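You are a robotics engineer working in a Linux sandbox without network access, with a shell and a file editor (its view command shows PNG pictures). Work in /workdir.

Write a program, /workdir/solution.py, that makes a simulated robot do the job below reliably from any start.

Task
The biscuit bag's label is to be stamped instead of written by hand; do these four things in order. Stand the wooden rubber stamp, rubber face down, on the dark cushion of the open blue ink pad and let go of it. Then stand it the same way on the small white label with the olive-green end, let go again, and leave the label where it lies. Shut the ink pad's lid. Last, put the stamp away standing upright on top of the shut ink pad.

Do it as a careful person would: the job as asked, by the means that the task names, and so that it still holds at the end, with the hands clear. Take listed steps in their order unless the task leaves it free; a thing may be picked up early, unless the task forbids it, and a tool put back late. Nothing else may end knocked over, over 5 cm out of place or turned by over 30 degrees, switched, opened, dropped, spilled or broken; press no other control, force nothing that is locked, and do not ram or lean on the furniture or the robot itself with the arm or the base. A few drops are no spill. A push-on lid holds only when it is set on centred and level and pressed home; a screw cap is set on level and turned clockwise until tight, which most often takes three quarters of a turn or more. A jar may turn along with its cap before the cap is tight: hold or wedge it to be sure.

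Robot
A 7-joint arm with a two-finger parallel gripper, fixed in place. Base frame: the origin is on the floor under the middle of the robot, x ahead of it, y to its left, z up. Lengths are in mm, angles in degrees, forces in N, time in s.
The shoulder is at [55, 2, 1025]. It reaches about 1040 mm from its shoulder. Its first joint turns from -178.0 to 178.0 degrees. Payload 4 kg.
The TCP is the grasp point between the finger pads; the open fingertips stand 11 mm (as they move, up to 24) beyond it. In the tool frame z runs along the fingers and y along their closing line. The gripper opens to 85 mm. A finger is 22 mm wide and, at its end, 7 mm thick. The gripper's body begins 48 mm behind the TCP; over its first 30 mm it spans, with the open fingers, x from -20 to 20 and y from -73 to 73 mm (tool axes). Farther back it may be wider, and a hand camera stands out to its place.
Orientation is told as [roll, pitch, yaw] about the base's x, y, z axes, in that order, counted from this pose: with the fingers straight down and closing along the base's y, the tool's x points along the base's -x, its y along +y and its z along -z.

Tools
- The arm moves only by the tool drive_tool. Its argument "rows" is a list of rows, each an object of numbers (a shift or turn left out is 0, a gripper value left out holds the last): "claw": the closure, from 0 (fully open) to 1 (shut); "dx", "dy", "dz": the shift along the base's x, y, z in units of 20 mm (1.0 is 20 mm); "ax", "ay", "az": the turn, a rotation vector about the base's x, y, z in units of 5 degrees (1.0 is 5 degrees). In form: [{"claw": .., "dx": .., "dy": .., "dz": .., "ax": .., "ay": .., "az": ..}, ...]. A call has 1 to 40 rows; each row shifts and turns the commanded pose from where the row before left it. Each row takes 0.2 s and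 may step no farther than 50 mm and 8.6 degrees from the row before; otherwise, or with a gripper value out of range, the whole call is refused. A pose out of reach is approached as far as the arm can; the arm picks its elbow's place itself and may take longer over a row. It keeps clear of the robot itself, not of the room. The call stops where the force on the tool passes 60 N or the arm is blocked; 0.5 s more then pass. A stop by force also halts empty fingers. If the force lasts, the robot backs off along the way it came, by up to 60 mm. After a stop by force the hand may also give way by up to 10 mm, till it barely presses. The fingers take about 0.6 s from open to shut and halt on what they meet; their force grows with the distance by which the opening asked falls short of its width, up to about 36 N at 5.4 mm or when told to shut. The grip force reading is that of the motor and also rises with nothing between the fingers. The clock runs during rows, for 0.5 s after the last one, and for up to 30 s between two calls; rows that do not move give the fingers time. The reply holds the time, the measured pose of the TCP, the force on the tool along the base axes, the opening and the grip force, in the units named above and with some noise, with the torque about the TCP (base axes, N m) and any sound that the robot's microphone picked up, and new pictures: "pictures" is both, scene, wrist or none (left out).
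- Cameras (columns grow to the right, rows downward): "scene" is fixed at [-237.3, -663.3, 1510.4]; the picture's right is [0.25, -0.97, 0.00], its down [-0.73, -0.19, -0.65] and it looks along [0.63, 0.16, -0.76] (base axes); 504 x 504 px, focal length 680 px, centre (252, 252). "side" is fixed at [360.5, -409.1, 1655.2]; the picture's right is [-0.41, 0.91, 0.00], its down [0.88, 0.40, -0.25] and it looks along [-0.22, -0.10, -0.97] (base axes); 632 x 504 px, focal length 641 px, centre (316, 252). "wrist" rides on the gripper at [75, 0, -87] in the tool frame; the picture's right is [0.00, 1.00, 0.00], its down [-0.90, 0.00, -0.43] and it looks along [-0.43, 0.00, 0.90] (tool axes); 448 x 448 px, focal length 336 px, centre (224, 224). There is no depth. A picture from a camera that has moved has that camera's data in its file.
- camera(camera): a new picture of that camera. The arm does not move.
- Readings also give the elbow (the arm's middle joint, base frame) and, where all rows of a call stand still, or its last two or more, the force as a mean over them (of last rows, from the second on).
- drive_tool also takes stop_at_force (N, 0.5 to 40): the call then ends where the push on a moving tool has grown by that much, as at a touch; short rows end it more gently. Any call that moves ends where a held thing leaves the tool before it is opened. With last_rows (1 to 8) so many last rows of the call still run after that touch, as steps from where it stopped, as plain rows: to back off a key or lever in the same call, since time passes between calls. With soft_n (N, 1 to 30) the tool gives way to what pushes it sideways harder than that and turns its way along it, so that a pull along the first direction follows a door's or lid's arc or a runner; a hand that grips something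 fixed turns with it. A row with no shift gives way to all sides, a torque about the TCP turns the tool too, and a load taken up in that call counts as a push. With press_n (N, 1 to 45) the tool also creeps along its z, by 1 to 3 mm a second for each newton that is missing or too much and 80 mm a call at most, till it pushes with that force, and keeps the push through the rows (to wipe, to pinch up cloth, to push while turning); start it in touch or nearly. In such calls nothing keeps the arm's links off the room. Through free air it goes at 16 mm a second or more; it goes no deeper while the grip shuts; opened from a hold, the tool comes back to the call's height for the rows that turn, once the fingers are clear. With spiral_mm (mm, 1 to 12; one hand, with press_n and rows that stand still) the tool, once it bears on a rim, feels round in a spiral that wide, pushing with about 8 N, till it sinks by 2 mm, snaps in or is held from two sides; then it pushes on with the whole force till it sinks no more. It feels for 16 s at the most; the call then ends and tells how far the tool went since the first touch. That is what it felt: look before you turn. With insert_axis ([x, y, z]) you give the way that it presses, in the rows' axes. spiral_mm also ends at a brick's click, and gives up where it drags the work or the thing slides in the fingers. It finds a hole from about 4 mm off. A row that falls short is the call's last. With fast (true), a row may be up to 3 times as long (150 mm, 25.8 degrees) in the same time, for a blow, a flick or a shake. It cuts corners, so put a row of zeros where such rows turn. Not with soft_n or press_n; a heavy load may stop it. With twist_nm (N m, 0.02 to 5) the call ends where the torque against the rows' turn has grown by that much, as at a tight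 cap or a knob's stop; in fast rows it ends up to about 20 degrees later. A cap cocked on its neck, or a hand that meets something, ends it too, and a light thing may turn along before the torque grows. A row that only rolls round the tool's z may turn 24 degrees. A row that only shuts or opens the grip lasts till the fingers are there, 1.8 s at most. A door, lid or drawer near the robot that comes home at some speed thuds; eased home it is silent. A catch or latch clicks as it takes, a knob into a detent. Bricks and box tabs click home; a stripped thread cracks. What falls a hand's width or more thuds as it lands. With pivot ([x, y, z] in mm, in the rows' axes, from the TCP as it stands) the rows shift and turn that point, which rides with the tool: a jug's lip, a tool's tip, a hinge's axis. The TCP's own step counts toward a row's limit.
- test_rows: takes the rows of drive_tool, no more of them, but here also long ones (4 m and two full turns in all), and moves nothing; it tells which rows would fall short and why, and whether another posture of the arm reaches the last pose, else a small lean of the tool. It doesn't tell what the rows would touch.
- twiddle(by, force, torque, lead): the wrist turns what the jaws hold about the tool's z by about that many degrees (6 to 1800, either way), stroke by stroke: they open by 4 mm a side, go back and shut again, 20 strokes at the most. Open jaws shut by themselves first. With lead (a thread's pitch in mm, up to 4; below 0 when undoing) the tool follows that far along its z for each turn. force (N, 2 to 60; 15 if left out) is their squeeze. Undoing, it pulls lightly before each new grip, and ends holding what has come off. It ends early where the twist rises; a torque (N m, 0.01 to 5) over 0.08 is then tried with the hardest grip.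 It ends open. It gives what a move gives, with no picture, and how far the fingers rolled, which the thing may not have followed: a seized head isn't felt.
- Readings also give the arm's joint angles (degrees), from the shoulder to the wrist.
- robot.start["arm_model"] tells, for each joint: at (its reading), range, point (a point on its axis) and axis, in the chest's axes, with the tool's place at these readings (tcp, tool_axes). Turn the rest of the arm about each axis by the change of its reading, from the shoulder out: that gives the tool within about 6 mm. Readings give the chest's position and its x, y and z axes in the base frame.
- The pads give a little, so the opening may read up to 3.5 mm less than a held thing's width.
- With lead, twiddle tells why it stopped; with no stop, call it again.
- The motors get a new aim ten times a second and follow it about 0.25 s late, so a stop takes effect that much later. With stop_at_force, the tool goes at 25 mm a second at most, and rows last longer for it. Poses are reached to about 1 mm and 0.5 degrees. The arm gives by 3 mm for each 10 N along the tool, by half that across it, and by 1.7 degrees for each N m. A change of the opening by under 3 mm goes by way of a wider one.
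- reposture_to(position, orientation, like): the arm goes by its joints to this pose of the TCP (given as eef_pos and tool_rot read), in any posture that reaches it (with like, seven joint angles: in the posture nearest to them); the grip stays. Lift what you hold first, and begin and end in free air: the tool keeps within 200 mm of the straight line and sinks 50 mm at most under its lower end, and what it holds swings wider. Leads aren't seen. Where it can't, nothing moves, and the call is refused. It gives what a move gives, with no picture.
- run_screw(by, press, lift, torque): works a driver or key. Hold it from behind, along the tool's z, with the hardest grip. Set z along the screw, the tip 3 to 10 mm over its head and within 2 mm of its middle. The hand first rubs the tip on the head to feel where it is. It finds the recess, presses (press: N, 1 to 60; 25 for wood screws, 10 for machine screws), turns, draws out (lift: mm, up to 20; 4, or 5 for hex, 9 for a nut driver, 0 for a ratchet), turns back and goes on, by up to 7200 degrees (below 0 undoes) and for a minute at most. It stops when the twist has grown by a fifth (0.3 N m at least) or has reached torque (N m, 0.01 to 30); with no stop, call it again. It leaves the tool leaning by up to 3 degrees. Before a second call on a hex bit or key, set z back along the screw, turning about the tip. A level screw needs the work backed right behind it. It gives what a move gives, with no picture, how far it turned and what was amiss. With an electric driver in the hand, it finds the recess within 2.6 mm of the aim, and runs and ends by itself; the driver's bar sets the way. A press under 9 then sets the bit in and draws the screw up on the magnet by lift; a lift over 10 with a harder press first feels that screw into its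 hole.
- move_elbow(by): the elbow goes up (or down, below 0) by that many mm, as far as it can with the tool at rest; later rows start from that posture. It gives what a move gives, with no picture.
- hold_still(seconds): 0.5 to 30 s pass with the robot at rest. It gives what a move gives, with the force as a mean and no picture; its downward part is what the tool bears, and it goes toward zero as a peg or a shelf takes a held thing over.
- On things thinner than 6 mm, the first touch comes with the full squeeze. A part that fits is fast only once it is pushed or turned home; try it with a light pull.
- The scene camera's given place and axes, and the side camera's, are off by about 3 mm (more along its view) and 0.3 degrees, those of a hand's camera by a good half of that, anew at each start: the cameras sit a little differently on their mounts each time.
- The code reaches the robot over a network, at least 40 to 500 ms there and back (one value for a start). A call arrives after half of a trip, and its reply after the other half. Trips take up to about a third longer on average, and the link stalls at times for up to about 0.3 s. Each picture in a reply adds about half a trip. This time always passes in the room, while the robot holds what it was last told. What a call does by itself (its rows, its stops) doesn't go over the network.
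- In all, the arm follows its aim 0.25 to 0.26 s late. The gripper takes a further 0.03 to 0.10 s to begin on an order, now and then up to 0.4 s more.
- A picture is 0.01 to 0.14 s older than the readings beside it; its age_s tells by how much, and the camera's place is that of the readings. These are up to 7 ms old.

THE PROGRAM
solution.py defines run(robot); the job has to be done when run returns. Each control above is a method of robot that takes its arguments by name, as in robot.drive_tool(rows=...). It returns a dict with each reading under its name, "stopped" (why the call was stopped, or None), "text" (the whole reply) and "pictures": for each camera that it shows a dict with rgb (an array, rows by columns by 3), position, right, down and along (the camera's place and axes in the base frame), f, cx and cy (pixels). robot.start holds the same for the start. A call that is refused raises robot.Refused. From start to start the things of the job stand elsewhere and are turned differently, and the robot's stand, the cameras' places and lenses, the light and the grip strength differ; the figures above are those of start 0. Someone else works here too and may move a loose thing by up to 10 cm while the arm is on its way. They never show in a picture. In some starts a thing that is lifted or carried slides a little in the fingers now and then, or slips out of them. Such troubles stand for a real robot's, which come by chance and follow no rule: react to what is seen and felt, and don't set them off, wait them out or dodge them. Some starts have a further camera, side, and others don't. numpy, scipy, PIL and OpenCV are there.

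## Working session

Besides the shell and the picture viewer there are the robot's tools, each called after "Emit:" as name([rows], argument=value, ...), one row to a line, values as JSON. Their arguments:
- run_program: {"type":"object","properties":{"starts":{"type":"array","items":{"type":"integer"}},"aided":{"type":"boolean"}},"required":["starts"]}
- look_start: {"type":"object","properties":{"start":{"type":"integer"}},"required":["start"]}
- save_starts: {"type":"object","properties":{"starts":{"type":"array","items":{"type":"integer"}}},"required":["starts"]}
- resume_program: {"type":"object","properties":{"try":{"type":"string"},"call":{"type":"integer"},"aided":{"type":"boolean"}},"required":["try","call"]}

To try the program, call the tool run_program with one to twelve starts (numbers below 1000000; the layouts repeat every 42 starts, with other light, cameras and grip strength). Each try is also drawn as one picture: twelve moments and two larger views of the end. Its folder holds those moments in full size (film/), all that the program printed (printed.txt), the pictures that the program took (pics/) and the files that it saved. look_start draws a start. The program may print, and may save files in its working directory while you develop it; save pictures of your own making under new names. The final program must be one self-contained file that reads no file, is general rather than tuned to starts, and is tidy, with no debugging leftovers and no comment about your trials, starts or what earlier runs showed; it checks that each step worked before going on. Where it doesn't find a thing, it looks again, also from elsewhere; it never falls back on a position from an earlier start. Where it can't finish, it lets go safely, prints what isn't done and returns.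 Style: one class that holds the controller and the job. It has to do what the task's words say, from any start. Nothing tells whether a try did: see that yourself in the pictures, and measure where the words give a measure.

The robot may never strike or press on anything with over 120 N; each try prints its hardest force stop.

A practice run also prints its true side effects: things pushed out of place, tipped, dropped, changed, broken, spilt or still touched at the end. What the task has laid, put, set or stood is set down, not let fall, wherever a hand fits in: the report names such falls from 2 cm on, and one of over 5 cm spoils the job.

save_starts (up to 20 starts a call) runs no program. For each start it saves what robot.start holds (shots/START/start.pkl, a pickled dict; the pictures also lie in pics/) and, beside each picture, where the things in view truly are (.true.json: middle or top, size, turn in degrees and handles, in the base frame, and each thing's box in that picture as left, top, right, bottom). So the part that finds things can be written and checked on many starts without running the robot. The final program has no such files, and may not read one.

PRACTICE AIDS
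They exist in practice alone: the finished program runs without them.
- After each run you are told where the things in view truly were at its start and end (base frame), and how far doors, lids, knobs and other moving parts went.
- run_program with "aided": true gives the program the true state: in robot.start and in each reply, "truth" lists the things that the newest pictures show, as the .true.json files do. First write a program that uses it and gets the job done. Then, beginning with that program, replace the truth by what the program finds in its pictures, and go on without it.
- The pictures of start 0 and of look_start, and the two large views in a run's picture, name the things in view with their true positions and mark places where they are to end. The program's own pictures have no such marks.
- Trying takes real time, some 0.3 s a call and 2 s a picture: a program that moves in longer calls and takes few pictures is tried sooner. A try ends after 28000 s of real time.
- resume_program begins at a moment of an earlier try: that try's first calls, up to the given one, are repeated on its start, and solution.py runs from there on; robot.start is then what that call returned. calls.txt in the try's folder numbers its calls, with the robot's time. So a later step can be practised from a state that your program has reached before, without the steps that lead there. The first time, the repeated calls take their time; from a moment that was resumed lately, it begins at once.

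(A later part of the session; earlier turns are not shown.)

```bash
cd /workdir; cat > dev/sheet.py <<'E'
import pickle,sys
import numpy as np, cv2
from PIL import Image
def load(s): return pickle.load(open(f'/workdir/shots/{s}/start.pkl','rb'))
if __name__=='__main__':
    cam=sys.argv[1]; a,b=int(sys.argv[2]),int(sys.argv[3])
    ims=[]
    for s in range(a,b):
        d=load(s)
        im=d['pictures'][cam]['rgb'].copy() if cam in d['pictures'] else np.zeros((504,504,3),np.uint8)
        im=cv2.resize(im,(400,400),interpolation=cv2.INTER_AREA)
        cv2.putText(im,str(s),(5,20),0,0.7,(255,255,0),2)
        ims.append(im)
    while len(ims)%4: ims.append(ims[0]*0)
    Image.fromarray(np.vstack([np.hstack(ims[i:i+4]) for i in range(0,len(ims),4)])).save('/workdir/dev/sheet.png')
E
python3 dev/sheet.py scene 0 16
python3 - <<'E'
import pickle,json,glob
import numpy as np
for s in range(40):
    d=pickle.load(open(f'/workdir/shots/{s}/start.pkl','rb'))
    th={}
    for f in glob.glob(f'/workdir/shots/{s}/pics/*.true.json'):
        for t in json.load(open(f))['things']: th[t['name']]=t
    sc={t['name'] for t in json.load(open(f'/workdir/shots/{s}/pics/000_scene.true.json'))['things'] if 'box' in t}
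    f=lambda n:(str([int(x) for x in th[n]['centre']])+str(th[n].get('yaw'))) if n in th else None
    p=d['pictures']['scene']
    print(s,len(d['pictures']),f('rubber stamp'),f('ink pad'),f('sticky label'),th['ink pad lid']['now'],th['rubber stamp']['size'][0],th['ink pad']['size'][0],[n for n in('rubber stamp','ink pad','sticky label') if n not in sc],p['position'].round(),int(p['f']))
E
```

```text
0 3 [117, -543, 789]-92.0 [430, -583, 757]-22.0 [143, -717, 752]-125.0 115.1 62.0 110.0 [] [-237. -663. 1510.] 679
1 3 [60, -482, 789]-26.0 [384, -805, 757]-42.0 [63, -706, 752]76.0 115.1 62.0 110.0 [] [ -144. -1158.  1334.] 474
2 3 [43, -477, 789]-121.0 [342, -538, 757]-73.0 [-5, -725, 752]-171.0 115.1 62.0 110.0 [] [ 554. -571. 1548.] 542
3 3 [469, -374, 789]94.0 [390, -224, 757]-103.0 [494, -563, 752]66.0 115.1 62.0 110.0 [] [ 899. -517. 1447.] 652
4 3 [62, -466, 789]-65.0 [238, -432, 757]-52.0 [15, -644, 752]21.0 115.1 62.0 110.0 [] [ 330. -858. 1492.] 659
5 3 [70, -541, 789]83.0 [367, -566, 757]100.0 [46, -688, 752]-133.0 115.1 62.0 110.0 [] [ 605. -350. 1529.] 659
6 3 [21, -473, 789]-168.0 [89, -554, 757]136.0 [51, -718, 752]22.0 115.1 62.0 110.0 [] [ 440. -145. 1439.] 618
7 3 [423, -333, 789]-85.0 [573, -262, 757]-19.0 [461, -509, 752]97.0 115.1 62.0 110.0 [] [ 129. -877. 1258.] 653
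8 3 [64, -524, 789]158.0 [251, -403, 757]2.0 [-8, -735, 752]164.0 115.1 62.0 110.0 [] [-877. -582. 1572.] 692
9 3 [142, -586, 789]33.0 [273, -706, 757]-47.0 [170, -846, 752]78.0 115.1 62.0 110.0 [] [-568. -692. 1370.] 500
10 3 [381, -356, 789]64.0 [659, -108, 757]66.0 [499, -584, 752]-152.0 115.1 62.0 110.0 [] [ 281.  379. 1332.] 493
11 3 [30, -447, 789]114.0 [342, -549, 757]-29.0 [7, -711, 752]104.0 115.1 62.0 110.0 [] [-521. -254. 1832.] 692
12 3 [61, -486, 789]79.0 [332, -374, 757]-113.0 [26, -741, 752]50.0 115.1 62.0 110.0 [] [ 274.   59. 1587.] 598
13 3 [10, -544, 789]-78.0 [141, -507, 757]6.0 [70, -733, 752]-112.0 115.1 62.0 110.0 [] [ -749. -1004.  1474.] 692
14 3 [16, -489, 789]169.0 [284, -442, 757]-125.0 [93, -691, 752]57.0 115.1 62.0 110.0 [] [   -6. -1000.  1438.] 563
15 3 [18, -541, 789]144.0 [243, -541, 757]70.0 [68, -670, 752]168.0 115.1 62.0 110.0 [] [-708. -526. 1643.] 692
16 3 [335, -377, 789]13.0 [792, -128, 757]4.0 [507, -486, 752]-80.0 115.1 62.0 110.0 [] [ 222. -726. 1496.] 482
17 3 [127, -489, 789]-18.0 [279, -375, 757]86.0 [29, -719, 752]-42.0 115.1 62.0 110.0 [] [-430. -473. 1529.] 495
18 3 [387, -310, 789]101.0 [752, -294, 757]-172.0 [487, -548, 752]24.0 115.1 62.0 110.0 [] [  755. -1132.  1769.] 692
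19 3 [59, -494, 789]34.0 [324, -535, 757]-101.0 [69, -590, 752]80.0 115.1 62.0 110.0 [] [ 594. -341. 1502.] 682
20 3 [64, -591, 789]128.0 [129, -460, 757]121.0 [115, -676, 752]144.0 115.1 62.0 110.0 [] [  -74. -1025.  1343.] 625
21 3 [134, -549, 789]73.0 [281, -685, 757]63.0 [94, -745, 752]-115.0 115.1 62.0 110.0 [] [ 610. -321. 1398.] 556
22 3 [120, -560, 789]102.0 [460, -558, 757]94.0 [45, -699, 752]-127.0 115.1 62.0 110.0 [] [ 678. -222. 1431.] 564
23 3 [27, -511, 789]-140.0 [308, -652, 757]158.0 [83, -704, 752]-127.0 115.1 62.0 110.0 [] [-793. -276. 1533.] 692
24 3 [23, -488, 789]-49.0 [207, -317, 757]152.0 [46, -627, 752]21.0 115.1 62.0 110.0 [] [-223. -812. 1462.] 571
25 3 [71, -516, 789]54.0 [203, -456, 757]69.0 [122, -634, 752]-12.0 115.1 62.0 110.0 [] [-373. -824. 1297.] 692
26 3 [400, -421, 789]-51.0 [455, -257, 757]135.0 [489, -647, 752]-9.0 115.1 62.0 110.0 [] [ 679.   76. 1497.] 553
27 3 [146, -538, 789]123.0 [289, -581, 757]171.0 [161, -793, 752]172.0 115.1 62.0 110.0 [] [-416. -663. 1439.] 543
28 3 [412, -440, 789]-40.0 [709, -242, 757]66.0 [575, -609, 752]15.0 115.1 62.0 110.0 [] [  674. -1009.  1293.] 534
29 3 [536, -329, 789]19.0 [837, -298, 757]-33.0 [566, -447, 752]124.0 115.1 62.0 110.0 [] [ 264. -625. 1520.] 583
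30 3 [380, -397, 789]20.0 [567, -242, 757]120.0 [449, -566, 752]-174.0 115.1 62.0 110.0 [] [ 352.  217. 1428.] 569
31 3 [5, -622, 789]149.0 [263, -661, 757]11.0 [10, -793, 752]36.0 115.1 62.0 110.0 [] [ -331. -1020.  1346.] 616
32 3 [479, -426, 789]51.0 [779, -371, 757]8.0 [502, -685, 752]100.0 115.1 62.0 110.0 [] [ 713. -943. 1546.] 486
33 3 [6, -537, 789]-60.0 [288, -419, 757]-177.0 [45, -717, 752]39.0 115.1 62.0 110.0 [] [-784. -140. 1615.] 692
34 3 [57, -531, 789]129.0 [206, -594, 757]147.0 [59, -711, 752]81.0 115.1 62.0 110.0 [] [ 556. -532. 1452.] 631
35 3 [28, -482, 789]20.0 [221, -417, 757]-128.0 [117, -624, 752]-11.0 115.1 62.0 110.0 [] [ 403.  -12. 1503.] 692
36 3 [71, -491, 789]106.0 [334, -685, 757]-79.0 [110, -718, 752]115.0 115.1 62.0 110.0 [] [-230. -894. 1508.] 513
37 3 [432, -314, 789]-66.0 [417, -188, 757]13.0 [516, -556, 752]-132.0 115.1 62.0 110.0 [] [-188. -737. 1321.] 482
38 3 [62, -475, 789]156.0 [337, -540, 757]35.0 [23, -641, 752]110.0 115.1 62.0 110.0 [] [ 343.   -7. 1460.] 529
39 3 [85, -578, 789]115.0 [236, -545, 757]14.0 [44, -833, 752]-151.0 115.1 62.0 110.0 [] [-806. -581. 1649.] 692
```

View /workdir/dev/sheet.png

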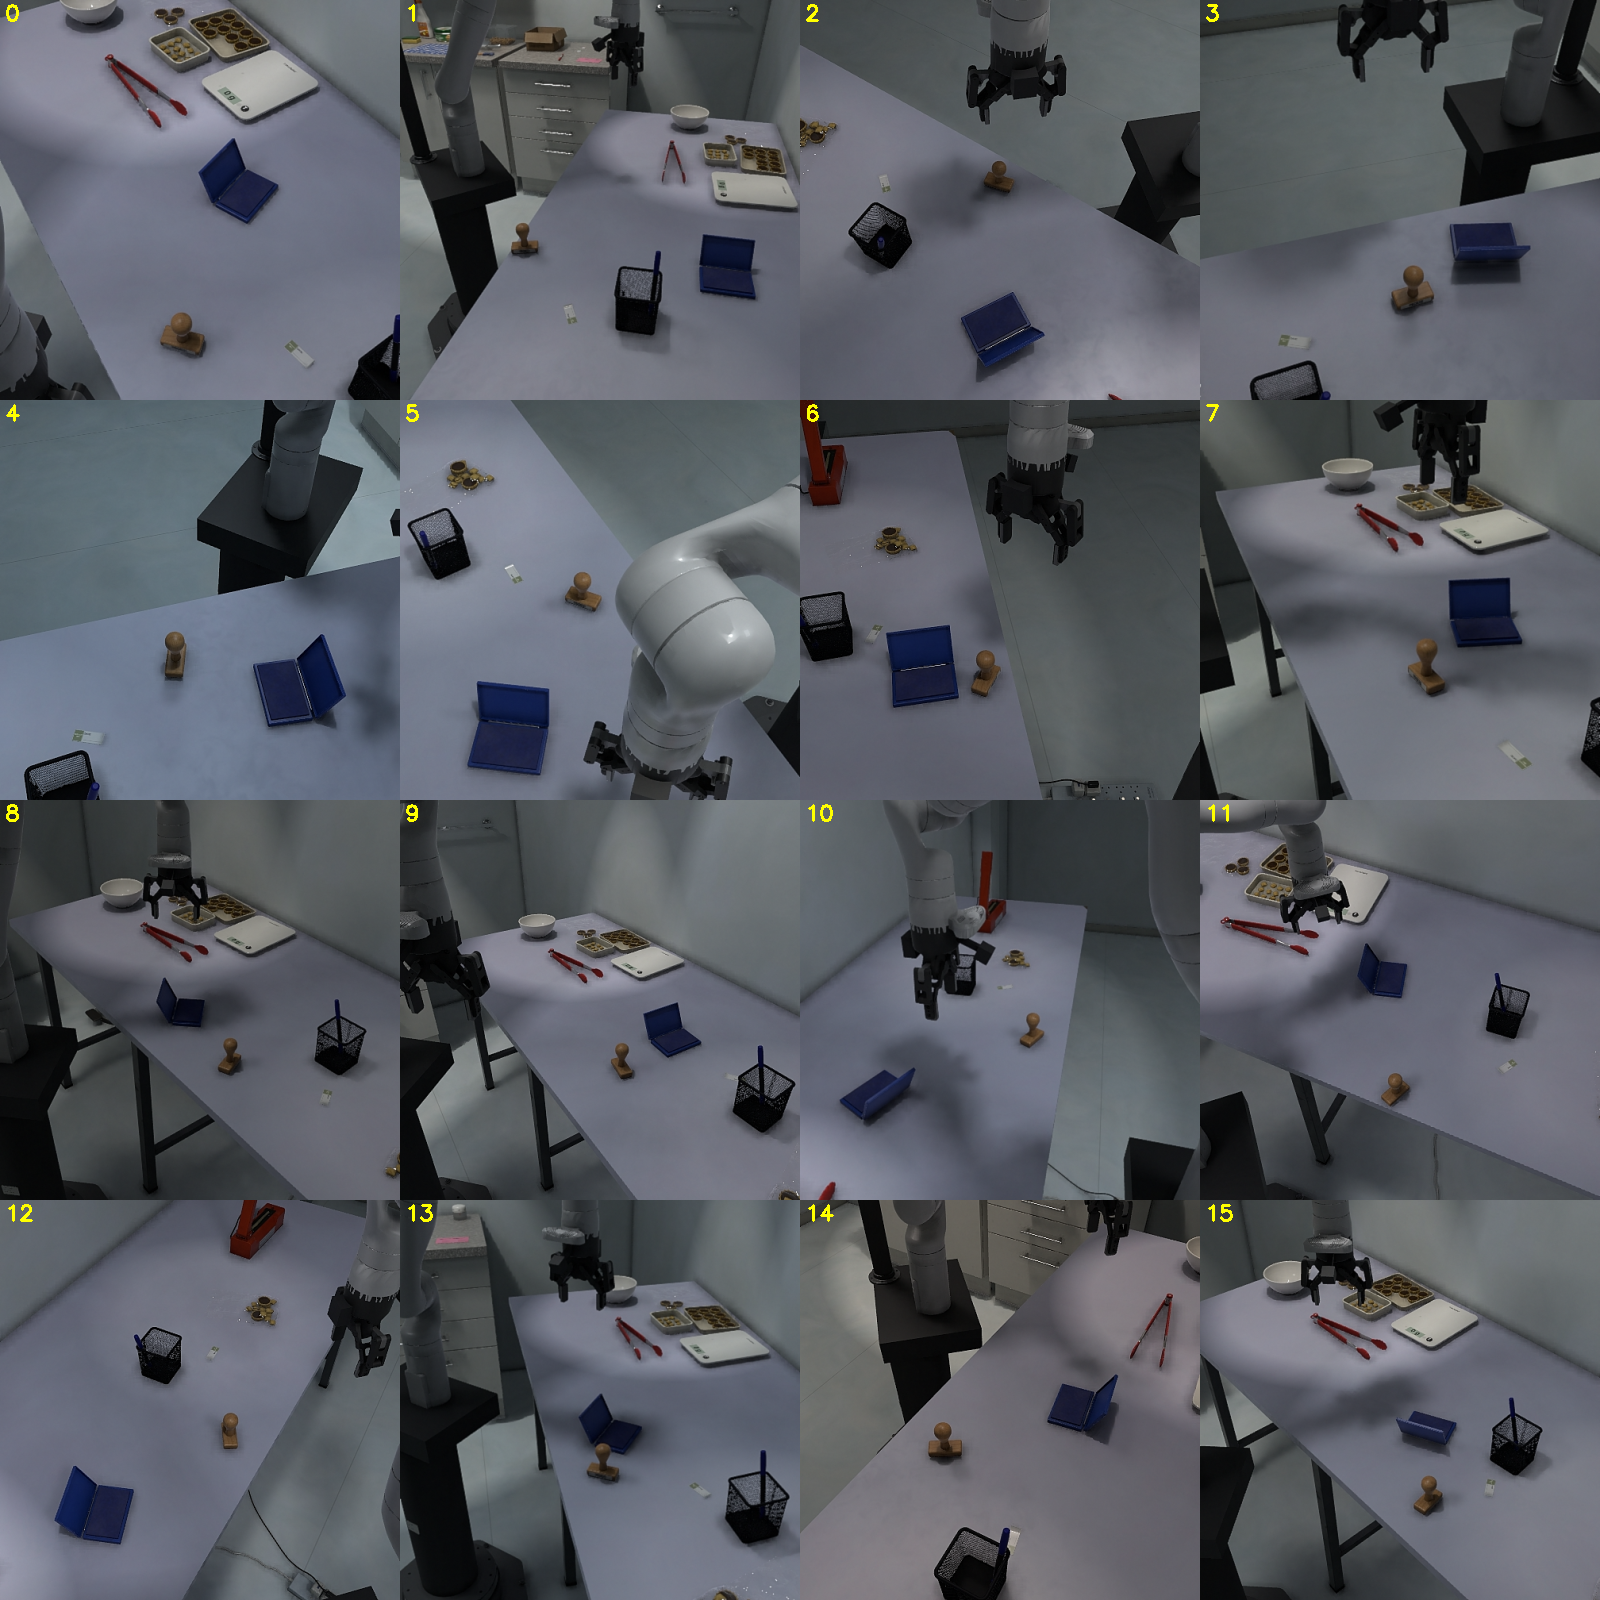

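```bash
cd /workdir; cat > dev/crops.py <<'E'
import sys,json
sys.path.insert(0,'/workdir/dev')
from sheet import *
name=sys.argv[1]; rad=float(sys.argv[2])
c=[]
for s in range(42):
    d=load(s)
    for cam,p in d['pictures'].items():
        for t in json.load(open(f'/workdir/shots/{s}/pics/000_{cam}.true.json'))['things']:
            if t['name']==name and 'box' in t:
                v=np.array(t['centre'])-p['position']; z=v@p['along']
                u=p['cx']+p['f']*(v@p['right'])/z; w=p['cy']+p['f']*(v@p['down'])/z
                r=p['f']*rad/z
                if u-r<0 or w-r<0 or u+r>p['rgb'].shape[1] or w+r>p['rgb'].shape[0]: continue
                c.append((r,s,cam,u,w,p['rgb']))
c.sort(key=lambda x:-x[0])
ims=[]
for r,s,cam,u,w,im in c[:int(sys.argv[3])]:
    k=300/(2*r)
    o=cv2.warpAffine(im,np.array([[k,0,150-k*u],[0,k,150-k*w]]),(300,300),flags=cv2.INTER_CUBIC)
    o=np.clip(o*1.5,0,255).astype(np.uint8)
    cv2.putText(o,f'{s} {cam}',(5,20),0,0.6,(255,255,0),1); ims.append(o)
while len(ims)%4: ims.append(ims[0]*0)
Image.fromarray(np.vstack([np.hstack(ims[i:i+4]) for i in range(0,len(ims),4)])).save(sys.argv[4])
E
python3 dev/crops.py 'rubber stamp' 55 4 dev/a.png; python3 dev/crops.py 'ink pad' 90 4 dev/b.png; python3 dev/crops.py 'sticky label' 35 4 dev/c.png; python3 -c "
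from PIL import Image; import numpy as np
Image.fromarray(np.vstack([np.array(Image.open(f'/workdir/dev/{x}.png')) for x in 'abc'])).save('/workdir/dev/a.png')"
python3 - <<'E'
import pickle,json,glob
import numpy as np
for s in range(0,42,3):
    d=pickle.load(open(f'/workdir/shots/{s}/start.pkl','rb'))
    p=d['pictures'].get('side'); w=d['pictures']['wrist']
    print(s,p['position'],p['along'],p['f'],p['rgb'].shape, w['f'],(w['position']-d['eef_pos']).round(1),w['along'])
E
```

```text
0 [ 360.5 -409.1 1655.2] [-0.2248 -0.1016 -0.9691] 640.7 (504, 632, 3) 336.3 [-75.3   1.2  88.7] [ 4.294e-01 -3.000e-04 -9.031e-01]
3 [ 360.4  -64.9 2018.7] [-0.0239 -0.2427 -0.9698] 692.4 (504, 632, 3) 336.3 [-75.2   1.   88.5] [ 0.4311  0.     -0.9023]
6 [ 258.6 -378.  1984.5] [-0.2233 -0.0911 -0.9705] 692.4 (504, 632, 3) 336.3 [-74.6   0.8  88.6] [ 4.310e-01  5.000e-04 -9.024e-01]
9 [ 192.7 -697.7 1710.2] [-0.08    0.1928 -0.978 ] 472.0 (504, 632, 3) 336.3 [-75.5   0.8  88.3] [ 4.312e-01 -5.000e-04 -9.023e-01]
12 [ 120.1 -618.2 1727.5] [ 0.0219  0.1979 -0.98  ] 482.8 (504, 632, 3) 336.3 [-75.   -0.9  88.2] [ 4.303e-01  6.000e-04 -9.027e-01]
15 [ -30.4 -465.9 1651.4] [ 0.215  -0.0276 -0.9762] 692.4 (504, 632, 3) 336.3 [-75.3   1.1  88.1] [ 4.297e-01 -9.000e-04 -9.030e-01]
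18 [ 511.4 -506.  1728.3] [-0.0192  0.2002 -0.9796] 639.7 (504, 632, 3) 336.3 [-74.1  -0.6  88.6] [ 4.310e-01  1.000e-04 -9.024e-01]
21 [ 267.6 -794.9 1601.1] [-0.1979  0.3039 -0.9319] 562.7 (504, 632, 3) 336.3 [-74.7  -0.8  88.3] [ 0.4305 -0.0011 -0.9027]
24 [ 210.7 -417.  1673.7] [-0.2167  0.0866 -0.9724] 608.4 (504, 632, 3) 336.3 [-75.    0.7  88.1] [ 4.296e-01  8.000e-04 -9.030e-01]
27 [-177.8 -436.8 2021.4] [ 0.3097 -0.0982 -0.9457] 692.4 (504, 632, 3) 336.3 [-76.    0.2  88.3] [ 0.4304  0.0017 -0.9027]
30 [ 539.3 -419.  1641.8] [-0.2316  0.1155 -0.9659] 656.7 (504, 632, 3) 336.3 [-75.6  -1.   88.4] [ 4.311e-01 -6.000e-04 -9.024e-01]
33 [-109.3 -345.3 1687.2] [ 0.2693 -0.1269 -0.9546] 641.0 (504, 632, 3) 336.3 [-75.1   1.   88.5] [ 0.4285 -0.0014 -0.9035]
36 [ 226.8 -533.4 2050.7] [-0.0341  0.026  -0.9991] 658.9 (504, 632, 3) 336.3 [-76.    0.7  88.5] [ 4.310e-01 -8.000e-04 -9.023e-01]
39 [ 201.7 -440.  1702.3] [-0.1463 -0.1326 -0.9803] 579.7 (504, 632, 3) 336.3 [-75.8   0.6  88.3] [ 4.305e-01 -6.000e-04 -9.026e-01]
```

View /workdir/dev/a.png

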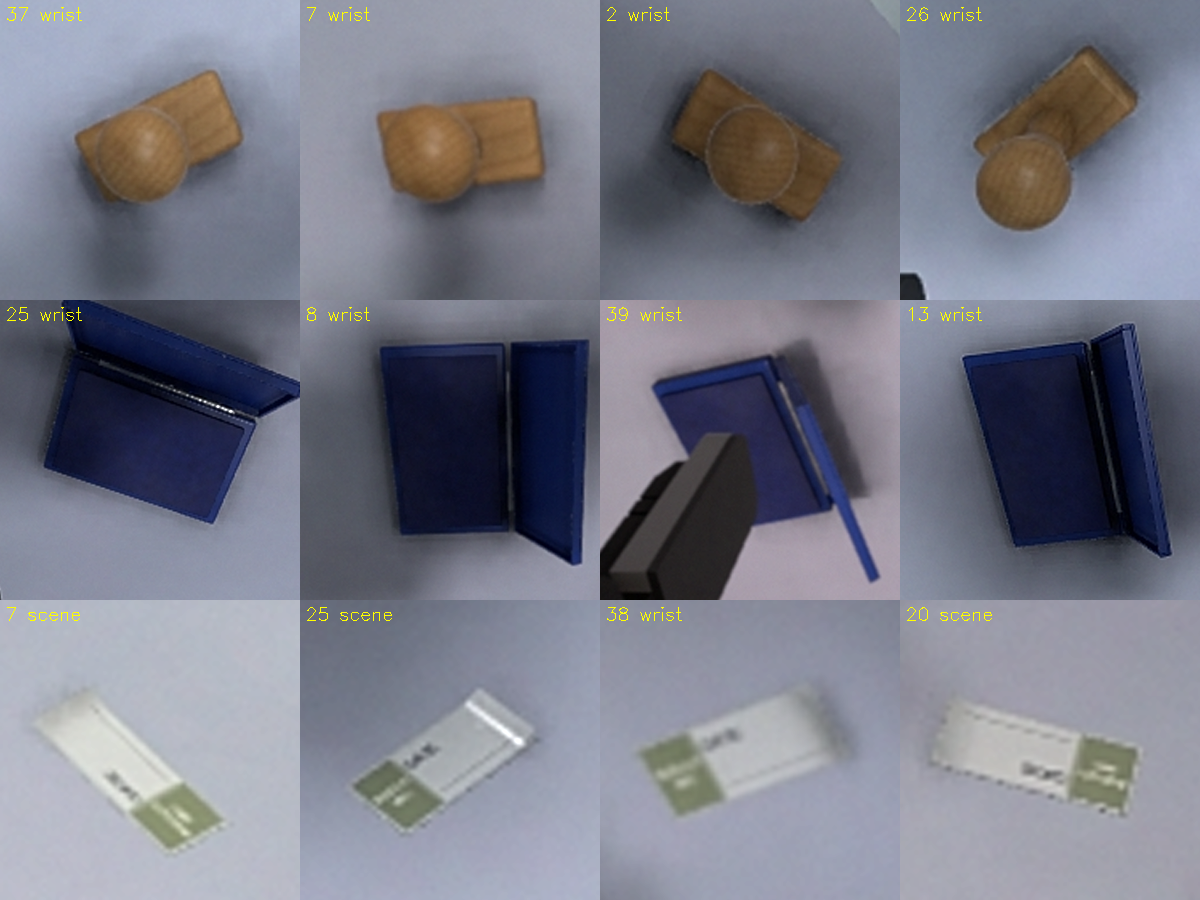

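```bash
cd /workdir; cat > dev/base.py <<'E'
import numpy as np, pickle
from scipy.spatial.transform import Rotation as Rot
R0=np.diag([-1.,1,-1])
def rz(a): return Rot.from_euler('z',a,degrees=True).as_matrix()
def ry(a): return Rot.from_euler('y',a,degrees=True).as_matrix()
def tool(az,lean,roll=0):
    # camera toward az, fingers lean toward az
    return rz(az)@ry(-lean)@rz(180+roll)@R0
class B:
    def __init__(s,robot):
        s.robot=robot; s.r=robot.start; s.log=[]
        s.truth={t['name']:t for t in robot.start.get('truth',[])}
    def pose(s):
        return np.array(s.r['eef_pos']),Rot.from_euler('xyz',s.r['tool_rot'],degrees=True).as_matrix()@R0
    def got(s,r):
        if 'eef_pos' in r: s.r=r
        for t in r.get('truth') or []: s.truth[t['name']]=t
        s.log.append(r); return r
    def rows(s,p,R,step=35,ang=7,claw=None,p0=None,Ra=None):
        if p0 is None: p0,Ra=s.pose()
        d=np.array(p)-p0; w=Rot.from_matrix(R@Ra.T).as_rotvec(degrees=True)
        n=int(max(1,np.ceil(np.linalg.norm(d)/step),np.ceil(np.linalg.norm(w)/ang)))
        r=dict(zip(['dx','dy','dz','ax','ay','az'],map(float,[*(d/n/20),*(w/n/5)])))
        if claw is not None: r['claw']=claw
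        return [dict(r) for _ in range(n)]
    def go(s,p,R,step=35,ang=7,claw=None,**k):
        r=s.got(s.robot.drive_tool(rows=s.rows(p,R,step,ang,claw),**k))
        q,Q=s.pose()
        print('go',np.round(p,1),'err',(q-p).round(1),np.round(np.linalg.norm(Rot.from_matrix(Q@R.T).as_rotvec(degrees=True)),1),r['stopped'],r['wrist_force'],r['width'],r['grasp_force'],r['joint angles'],r['clock'])
        return r
    def save(s): pickle.dump(s.log,open('log.pkl','wb'))
E
cat dev/base.py > solution.py; cat >> solution.py <<'E'
def run(robot):
    b=B(robot)
    print(robot.start['truth'][0])
    st=np.array(b.truth['rubber stamp']['centre']); pad=np.array(b.truth['ink pad']['centre']); lab=np.array(b.truth['sticky label']['centre'])
    def view(c,az,lean,dist,up=0):
        R=tool(az,lean)
        al=R@np.array([-0.43,0,0.903]); cam=c-al*dist
        p=cam-R@np.array([75,0,-87.])
        p0,Ra=b.pose()
        b.go([p0[0],p0[1],max(p0[2],950)],Ra)
        b.go([p[0],p[1],max(p[2],950)],R)
        r=b.go(p,R)
        b.got(robot.camera(camera='wrist'))
    R=tool(0,0)
    print(robot.test_rows(rows=b.rows(b.pose()[0],tool(-90,0),1000,100)))
    b.go(b.pose()[0],tool(-120,0))
    view(pad,-52,25,230)
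    view(pad,-52,-15,230)
    view(pad,-142,-15,230)
    view(pad,38,-15,250)
    view(pad,-100,0,230)
    view(st,-65,25,220)
    view(st,-65,-25,200)
    view(st,-155,-25,200)
    view(lab,-90,25,200)
    view(lab,-90,0,170)
    r=robot.camera(camera='scene'); print(r.keys(), r['text'])
    b.got(robot.camera(camera='side'))
    b.save()
E
```

```text
(no output)
```

Emit:
run_program(starts=[4], aided=true)

```text
start 4: the program ran to its end; ended at 72 s after 44 calls; force stops 0; side effects: none; picture: runs/004_start4/film.png
truly, at the start (base frame, mm): rubber stamp middle [62.0, -466.0, 789.0], turned -65.0 degrees; ink pad middle [238.0, -432.0, 757.0], turned -52.0 degrees; sticky label middle [15.0, -644.0, 752.0], turned 21.0 degrees; ink pad lid middle [283.0, -396.0, 788.0], turned to 115.1 degrees (shut 0.0, open 180.0); tongs middle [584.0, -265.0, 765.0], turned -129.0 degrees; pillow biscuit middle [695.0, -312.0, 759.0], turned -20.0 degrees; pillow biscuit middle [711.0, -330.0, 759.0], turned -52.0 degrees; pillow biscuit middle [713.0, -295.0, 759.0], turned -72.0 degrees; kitchen scale middle [654.0, -513.0, 759.0], turned -131.0 degrees; pillow biscuit middle [729.0, -309.0, 759.0], turned -10.0 degrees; pillow biscuit middle [729.0, -272.0, 759.0], turned -46.0 degrees; pillow biscuit middle [735.0, -348.0, 759.0], turned -85.0 degrees; pillow biscuit dish middle [739.0, -300.0, 764.0], turned -130.0 degrees; pillow biscuit middle [746.0, -292.0, 759.0], turned -13.0 degrees; pillow biscuit middle [748.0, -326.0, 759.0], turned 30.0 degrees; pillow biscuit middle [745.0, -256.0, 759.0], turned -15.0 degrees
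truly, at the end (base frame, mm): rubber stamp middle [62.0, -466.0, 789.0], turned -65.0 degrees; ink pad middle [238.0, -432.0, 757.0], turned -52.0 degrees; sticky label middle [15.0, -644.0, 752.0], turned 21.0 degrees; ink pad lid middle [283.0, -396.0, 788.0], turned to 115.1 degrees (shut 0.0, open 180.0); backing paper middle [15.0, -644.0, 750.0], turned 21.0 degrees; mesh pen holder middle [64.0, -742.0, 796.0], turned -131.0 degrees; blue marker pen middle [103.0, -741.0, 822.0], turned -102.0 degrees
truly, parts that move: ink pad lid turns from 0 (shut) to 180 (open) degrees: 115.1 at the start, 115.1 to 115.1 on the way, 115.1 at the end
 36.6, -38.6, 99.4, 42.6, 61.9, 54.4] 30.5
go [ 291.9 -390.1  950. ] err [-1.2 -0.9 -0.8] 0.3 None [0.0, 0.2, -0.7] 85.0 0.2 [-76.2, 31.1, -41.0, 94.0, 37.1, 69.8, 61.2] 32.3
go [ 233.8 -455.5  950. ] err [ 2.1 -0.9 -1. ] 0.4 None [-0.3, 0.1, 0.0] 85.0 0.2 [-77.3, 29.9, -12.5, 85.8, 6.5, 65.0, -36.5] 37.2
go [ 233.8 -455.5  877.7] err [-1.4  1.7 -0.6] 0.2 None [-0.7, 0.1, -0.1] 85.0 0.0 [-76.1, 34.4, -10.7, 92.8, 7.7, 53.5, -37.2] 38.6
go [ 232.4 -453.8  950. ] err [0.4 0.3 1.5] 0.1 None [-0.5, -0.4, 0.7] 85.0 0.1 [-77.2, 29.1, -12.4, 86.5, 6.8, 64.9, -36.5] 40.8
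go [  49.6 -439.3  950. ] err [ 0.  -3.4 -0.1] 0.4 None [-0.2, -0.3, -0.5] 85.0 0.0 [-137.3, 18.0, -44.8, 117.0, 0.4, 28.2, 31.1] 43.2
go [  49.6 -439.3  898.5] err [ 0.7  0.7 -0.5] 0.5 None [-0.5, 0.7, 0.3] 85.0 0.1 [-132.9, 23.6, -39.9, 122.3, 3.8, 17.8, 29.6] 44.4
go [  50.3 -438.6  950. ] err [-0.4  2.4  0.2] 0.3 None [-0.9, 0.3, 0.0] 85.0 0.1 [-139.4, 17.6, -46.2, 118.0, -1.2, 28.0, 32.7] 46.2
go [  82.9 -510.9  950. ] err [-1.1 -0.   0.6] 0.4 None [-0.2, 1.2, -0.1] 85.0 0.1 [-91.7, 53.1, -23.6, 49.2, 22.7, 105.7, 9.0] 48.8
go [  82.9 -510.9  869.2] err [ 1.5  1.7 -1. ] 0.3 None [-0.4, 0.6, -0.1] 85.0 0.0 [-92.5, 57.0, -23.6, 57.2, 23.5, 94.5, 6.2] 50.3
go [  84.4 -509.2  950. ] err [-0.4 -1.5  1.6] 0.2 None [-1.0, 0.4, 0.2] 85.0 0.0 [-91.4, 52.7, -22.9, 49.5, 21.9, 105.2, 9.3] 52.5
go [  17.1 -486.9  950. ] err [ 0.4 -1.  -0.4] 0.5 None [-0.4, 0.5, -1.0] 85.0 0.1 [-113.2, 41.7, -12.9, 70.0, -10.9, 85.0, -50.4] 55.9
go [  17.1 -486.9  869.2] err [-0.8 -0.4 -0.3] 0.3 None [0.4, 1.2, 0.3] 85.0 0.1 [-114.1, 46.6, -13.6, 76.7, -10.0, 73.5, -47.2] 57.6
go [  16.3 -487.3  950. ] err [-0.8 -0.4  0.4] 0.1 None [0.5, 0.2, -0.9] 85.0 0.0 [-113.5, 41.2, -12.8, 70.6, -11.2, 84.3, -49.5] 59.6
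go [  15.  -614.4  950. ] err [ 2.3 -0.7 -0.3] 0.3 None [-0.4, -0.8, 0.6] 85.0 0.1 [-108.1, 32.4, -20.6, 88.8, 16.8, 36.3, -8.7] 62.9
go [  15.  -614.4  841.5] err [0.7 0.9 0.5] 0.3 None [-0.2, -0.5, 0.2] 85.0 0.0 [-105.4, 40.9, -15.9, 96.3, 24.2, 20.3, -15.7] 64.6
go [  15.7 -613.5  950. ] err [-0.2  0.   0.9] 0.6 None [-0.6, 0.1, -0.2] 85.0 0.0 [-110.3, 32.5, -23.1, 89.0, 17.8, 36.4, -8.9] 66.8
go [  15.  -642.1  950. ] err [ 0.1  0.2 -1.9] 0.1 None [1.0, 0.0, -0.8] 85.0 0.0 [-97.3, 52.2, -9.7, 43.0, 7.7, 85.2, 0.7] 68.5
go [  15.  -642.1  818.5] err [ 0.1 -0.9  1.2] 0.1 None [-0.4, 0.4, -0.8] 85.0 0.0 [-97.3, 58.0, -8.2, 55.0, 7.6, 67.5, 0.0] 70.3
dict_keys(['stopped', 'text', 'taken', 'truth', 'pictures']) taken
```

```bash
cd /workdir; ls runs/004_start4 runs/004_start4/pics; head -c 2500 runs/004_start4/printed.txt; head -5 runs/004_start4/calls.txt; cat > dev/mont.py <<'E'
import sys,glob,cv2,numpy as np
from PIL import Image
out=sys.argv[1]; n=int(sys.argv[2]); sz=int(sys.argv[3]); ims=[]
for f in sys.argv[4:]:
    im=np.array(Image.open(f).convert('RGB')); im=cv2.resize(im,(sz,sz),interpolation=cv2.INTER_AREA)
    im=(255*(im/255.)**0.75).astype(np.uint8)
    cv2.putText(im,f.split('/')[-1][:-4],(5,18),0,0.5,(255,255,0),1); ims.append(im)
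while len(ims)%n: ims.append(ims[0]*0)
Image.fromarray(np.vstack([np.hstack(ims[i:i+n]) for i in range(0,len(ims),n)])).save(out)
E
python3 dev/mont.py dev/a.png 4 400 $(ls runs/004_start4/pics/*.png | grep -v 000_)
```

```text
runs/004_start4:
calls.txt
film
film.png
log.pkl
pics
printed.txt
solution.py

runs/004_start4/pics:
000_scene.json
000_scene.png
000_side.json
000_side.png
000_wrist.json
000_wrist.png
007_wrist.json
007_wrist.png
012_wrist.json
012_wrist.png
017_wrist.json
017_wrist.png
022_wrist.json
022_wrist.png
027_wrist.json
027_wrist.png
032_wrist.json
032_wrist.png
037_wrist.json
037_wrist.png
042_wrist.json
042_wrist.png
047_wrist.json
047_wrist.png
052_wrist.json
052_wrist.png
053_scene.json
053_scene.png
054_side.json
054_side.png
{'name': 'rubber stamp', 'centre': [62.0, -466.0, 789.0], 'size': [62.0, 32.0, 78.0], 'yaw': -65.0, 'tilt': 0, 'foot_top_z': [750.0, 828.0], 'handles': [[62.0, -466.0, 811.0]]}
{'stopped': None, 'text': 'every row is in reach', 'every row is in reach': '', 'truth': [{'name': 'rubber stamp', 'centre': [62.0, -466.0, 789.0], 'size': [62.0, 32.0, 78.0], 'yaw': -65.0, 'tilt': 0, 'foot_top_z': [750.0, 828.0], 'handles': [[62.0, -466.0, 811.0]]}, {'name': 'ink pad', 'centre': [238.0, -432.0, 757.0], 'size': [110.0, 70.0, 14.0], 'yaw': -52.0, 'tilt': 0, 'foot_top_z': [750.0, 764.0]}, {'name': 'sticky label', 'centre': [15.0, -644.0, 752.0], 'size': [45.0, 17.0, 3.0], 'yaw': 21.0, 'tilt': 0, 'foot_top_z': [750.0, 754.0]}, {'name': 'ink pad lid', 'centre': [283.0, -396.0, 788.0], 'moves': 'turns', 'axis': [-0.61, 0.79, 0.0], 'pivot': [267.0, -409.0, 758.0], 'now': 115.1, 'shut_open': [0.0, 180.0]}, {'name': 'tongs', 'centre': [584.0, -265.0, 765.0], 'size': [269.0, 45.0, 30.0], 'yaw': -129.0, 'tilt': 0, 'foot_top_z': [750.0, 780.0],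 'handles': [[593.0, -231.0, 765.0]]}, {'name': 'pillow biscuit', 'centre': [695.0, -312.0, 759.0], 'size': [16.0, 13.0, 10.0], 'yaw': -20.0, 'tilt': 0, 'foot_top_z': [754.0, 764.0]}, {'name': 'pillow biscuit', 'centre': [711.0, -330.0, 759.0], 'size': [16.0, 13.0, 10.0], 'yaw': -52.0, 'tilt': 0, 'foot_top_z': [754.0, 764.0]}, {'name': 'pillow biscuit', 'centre': [713.0, -295.0, 759.0], 'size': [16.0, 13.0, 10.0], 'yaw': -72.0, 'tilt': 0, 'foot_top_z': [754.0, 764.0]}, {'name': 'kitchen scale', 'centre': [654.0, -513.0, 759.0], 'size': [170.0, 220.0, 18.0], 'yaw': -131.0, 'tilt': 0, 'foot_top_z': [750.0, 768.0]}, {'name': 'pillow biscuit', 'centre': [729.0, -309.0, 759.0], 'size': [16.0, 13.0, 10.0], 'yaw': -10.0, 'tilt': 0, 'foot_top_z': [754.0, 764.0]}, {'name': 'pillow biscuit', 'centre': [729.0, -272.0, 759.0], 'size': [16.0, 13.0, 10.0], 'yaw': -46.0, 'tilt': 0, 'foot_top_z': [754.0, 764.0]}, {'name': 'pillow biscuit', 'centre': [735.0, -348.0, 759.0], 'size': [16.0, 13.0, 10.0], 'yaw': -85.0, 'tilt': 0, 'foot_top_z': [754.0, 764.0]}, {'name': 'pillow biscuit dish', 'centre': [739.0, -300.0, 764.0], 'size': [130.0, 100.0, 28.0], 'yaw': -130.0, 'tilt': 0, 'foot_top_z': [750.0, 778.0]}, {'name': 'pillow biscuit', 'centre': [746.0, -292.0, 759.0], 'size': [16.0, 13.0, 10.0], 'yaw': -13.0, 'tilt': 0, 'foot_top_z': [754.0, 764.0]}, {'name': 'pillow biscuit', 'centre': [748.0, -326.0, 759.0], 'size': [16.0, 13.0, 10.0], 'yaw': 30.0, 'tilt1 0.2 s test_rows
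2 2.9 s drive_tool
3 4.0 s drive_tool
4 7.0 s drive_tool
5 8.5 s drive_tool
```

View /workdir/dev/a.png

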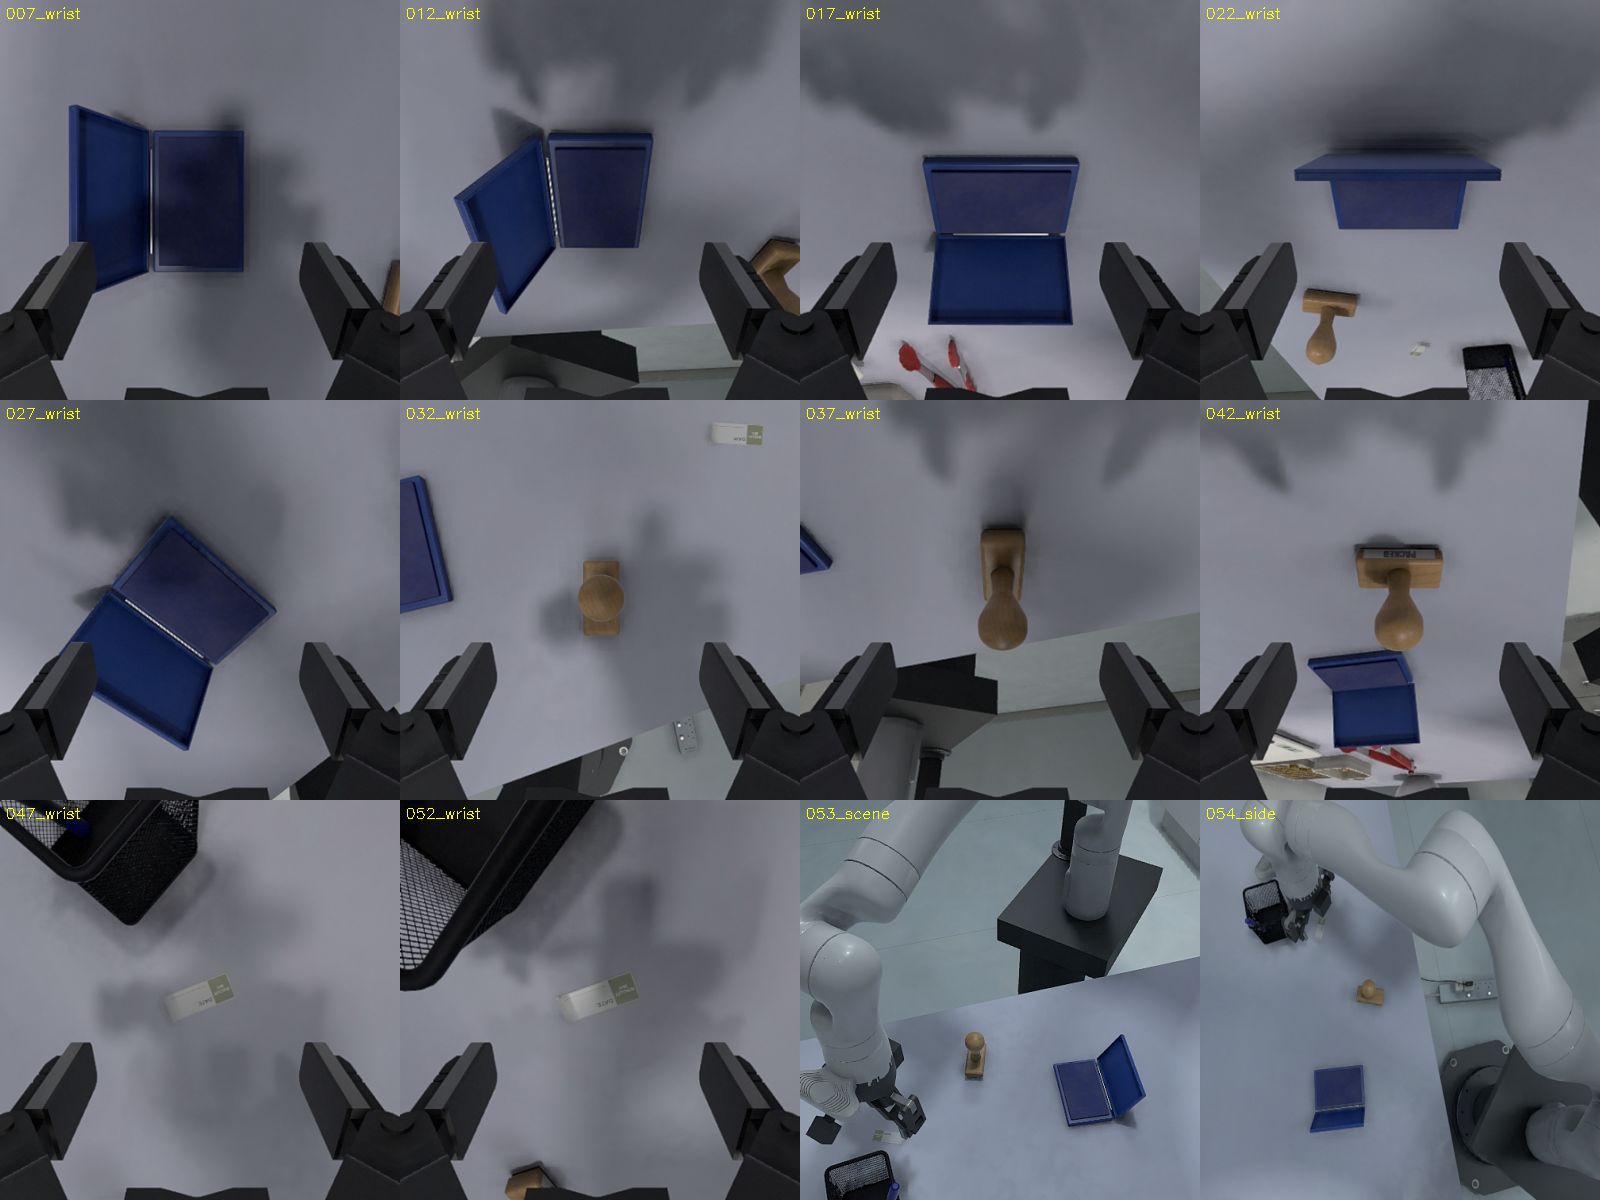

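```bash
cd /workdir; cat > dev/hand.py <<'E'
import sys,json
sys.path.insert(0,'/workdir/dev')
from sheet import *
# project tool axes on scene pictures which show the hand
ims=[]
for s in [7,10,1,6,2,12]:
    d=load(s); p=d['pictures']['scene']; t=np.array(d['eef_pos']); R=np.diag([-1.,1,-1])
    def pr(x):
        v=t+R@np.array(x,float)-p['position']; z=v@p['along']
        return np.array([p['cx']+p['f']*(v@p['right'])/z,p['cy']+p['f']*(v@p['down'])/z]),z
    c,z=pr([0,0,-90]); r=p['f']*150/z; k=500/(2*r)
    o=cv2.warpAffine(p['rgb'],np.array([[k,0,250-k*c[0]],[0,k,250-k*c[1]]]),(500,500),flags=cv2.INTER_CUBIC)
    o=(255*(o/255.)**0.55).astype(np.uint8)
    def P(x): return tuple(int(a) for a in (pr(x)[0]-0.5-c)*k+250)
    for zz in range(0,-201,-50):
        cv2.line(o,P([-100,0,zz]),P([100,0,zz]),(255,0,0),1)
        for xx in (-100,-50,0,50,100): cv2.circle(o,P([xx,0,zz]),2,(255,255,0),-1)
    cv2.line(o,P([0,-73,-60]),P([0,73,-60]),(0,255,0),1)
    cv2.circle(o,P([75,0,-87]),4,(0,255,255),1)
    ims.append(o)
Image.fromarray(np.vstack([np.hstack(ims[i:i+3]) for i in range(0,len(ims),3)])).save('/workdir/dev/a.png')
E
python3 dev/hand.py
python3 - <<'E'
import cv2,numpy as np
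from PIL import Image
o=[]
for f,(x,y,r) in [('042',(224,215,75)),('037',(224,210,75)),('012',(180,245,130)),('022',(224,215,130))]:
    im=np.array(Image.open(f'/workdir/runs/004_start4/pics/{f}_wrist.png').convert('RGB'))[y-r:y+r,x-r:x+r]
    im=cv2.resize(im,(600,600),interpolation=cv2.INTER_CUBIC); o.append((255*(im/255.)**0.6).astype(np.uint8))
Image.fromarray(np.vstack([np.hstack(o[:2]),np.hstack(o[2:])])).save('/workdir/dev/b.png')
E
```

```text
(no output)
```

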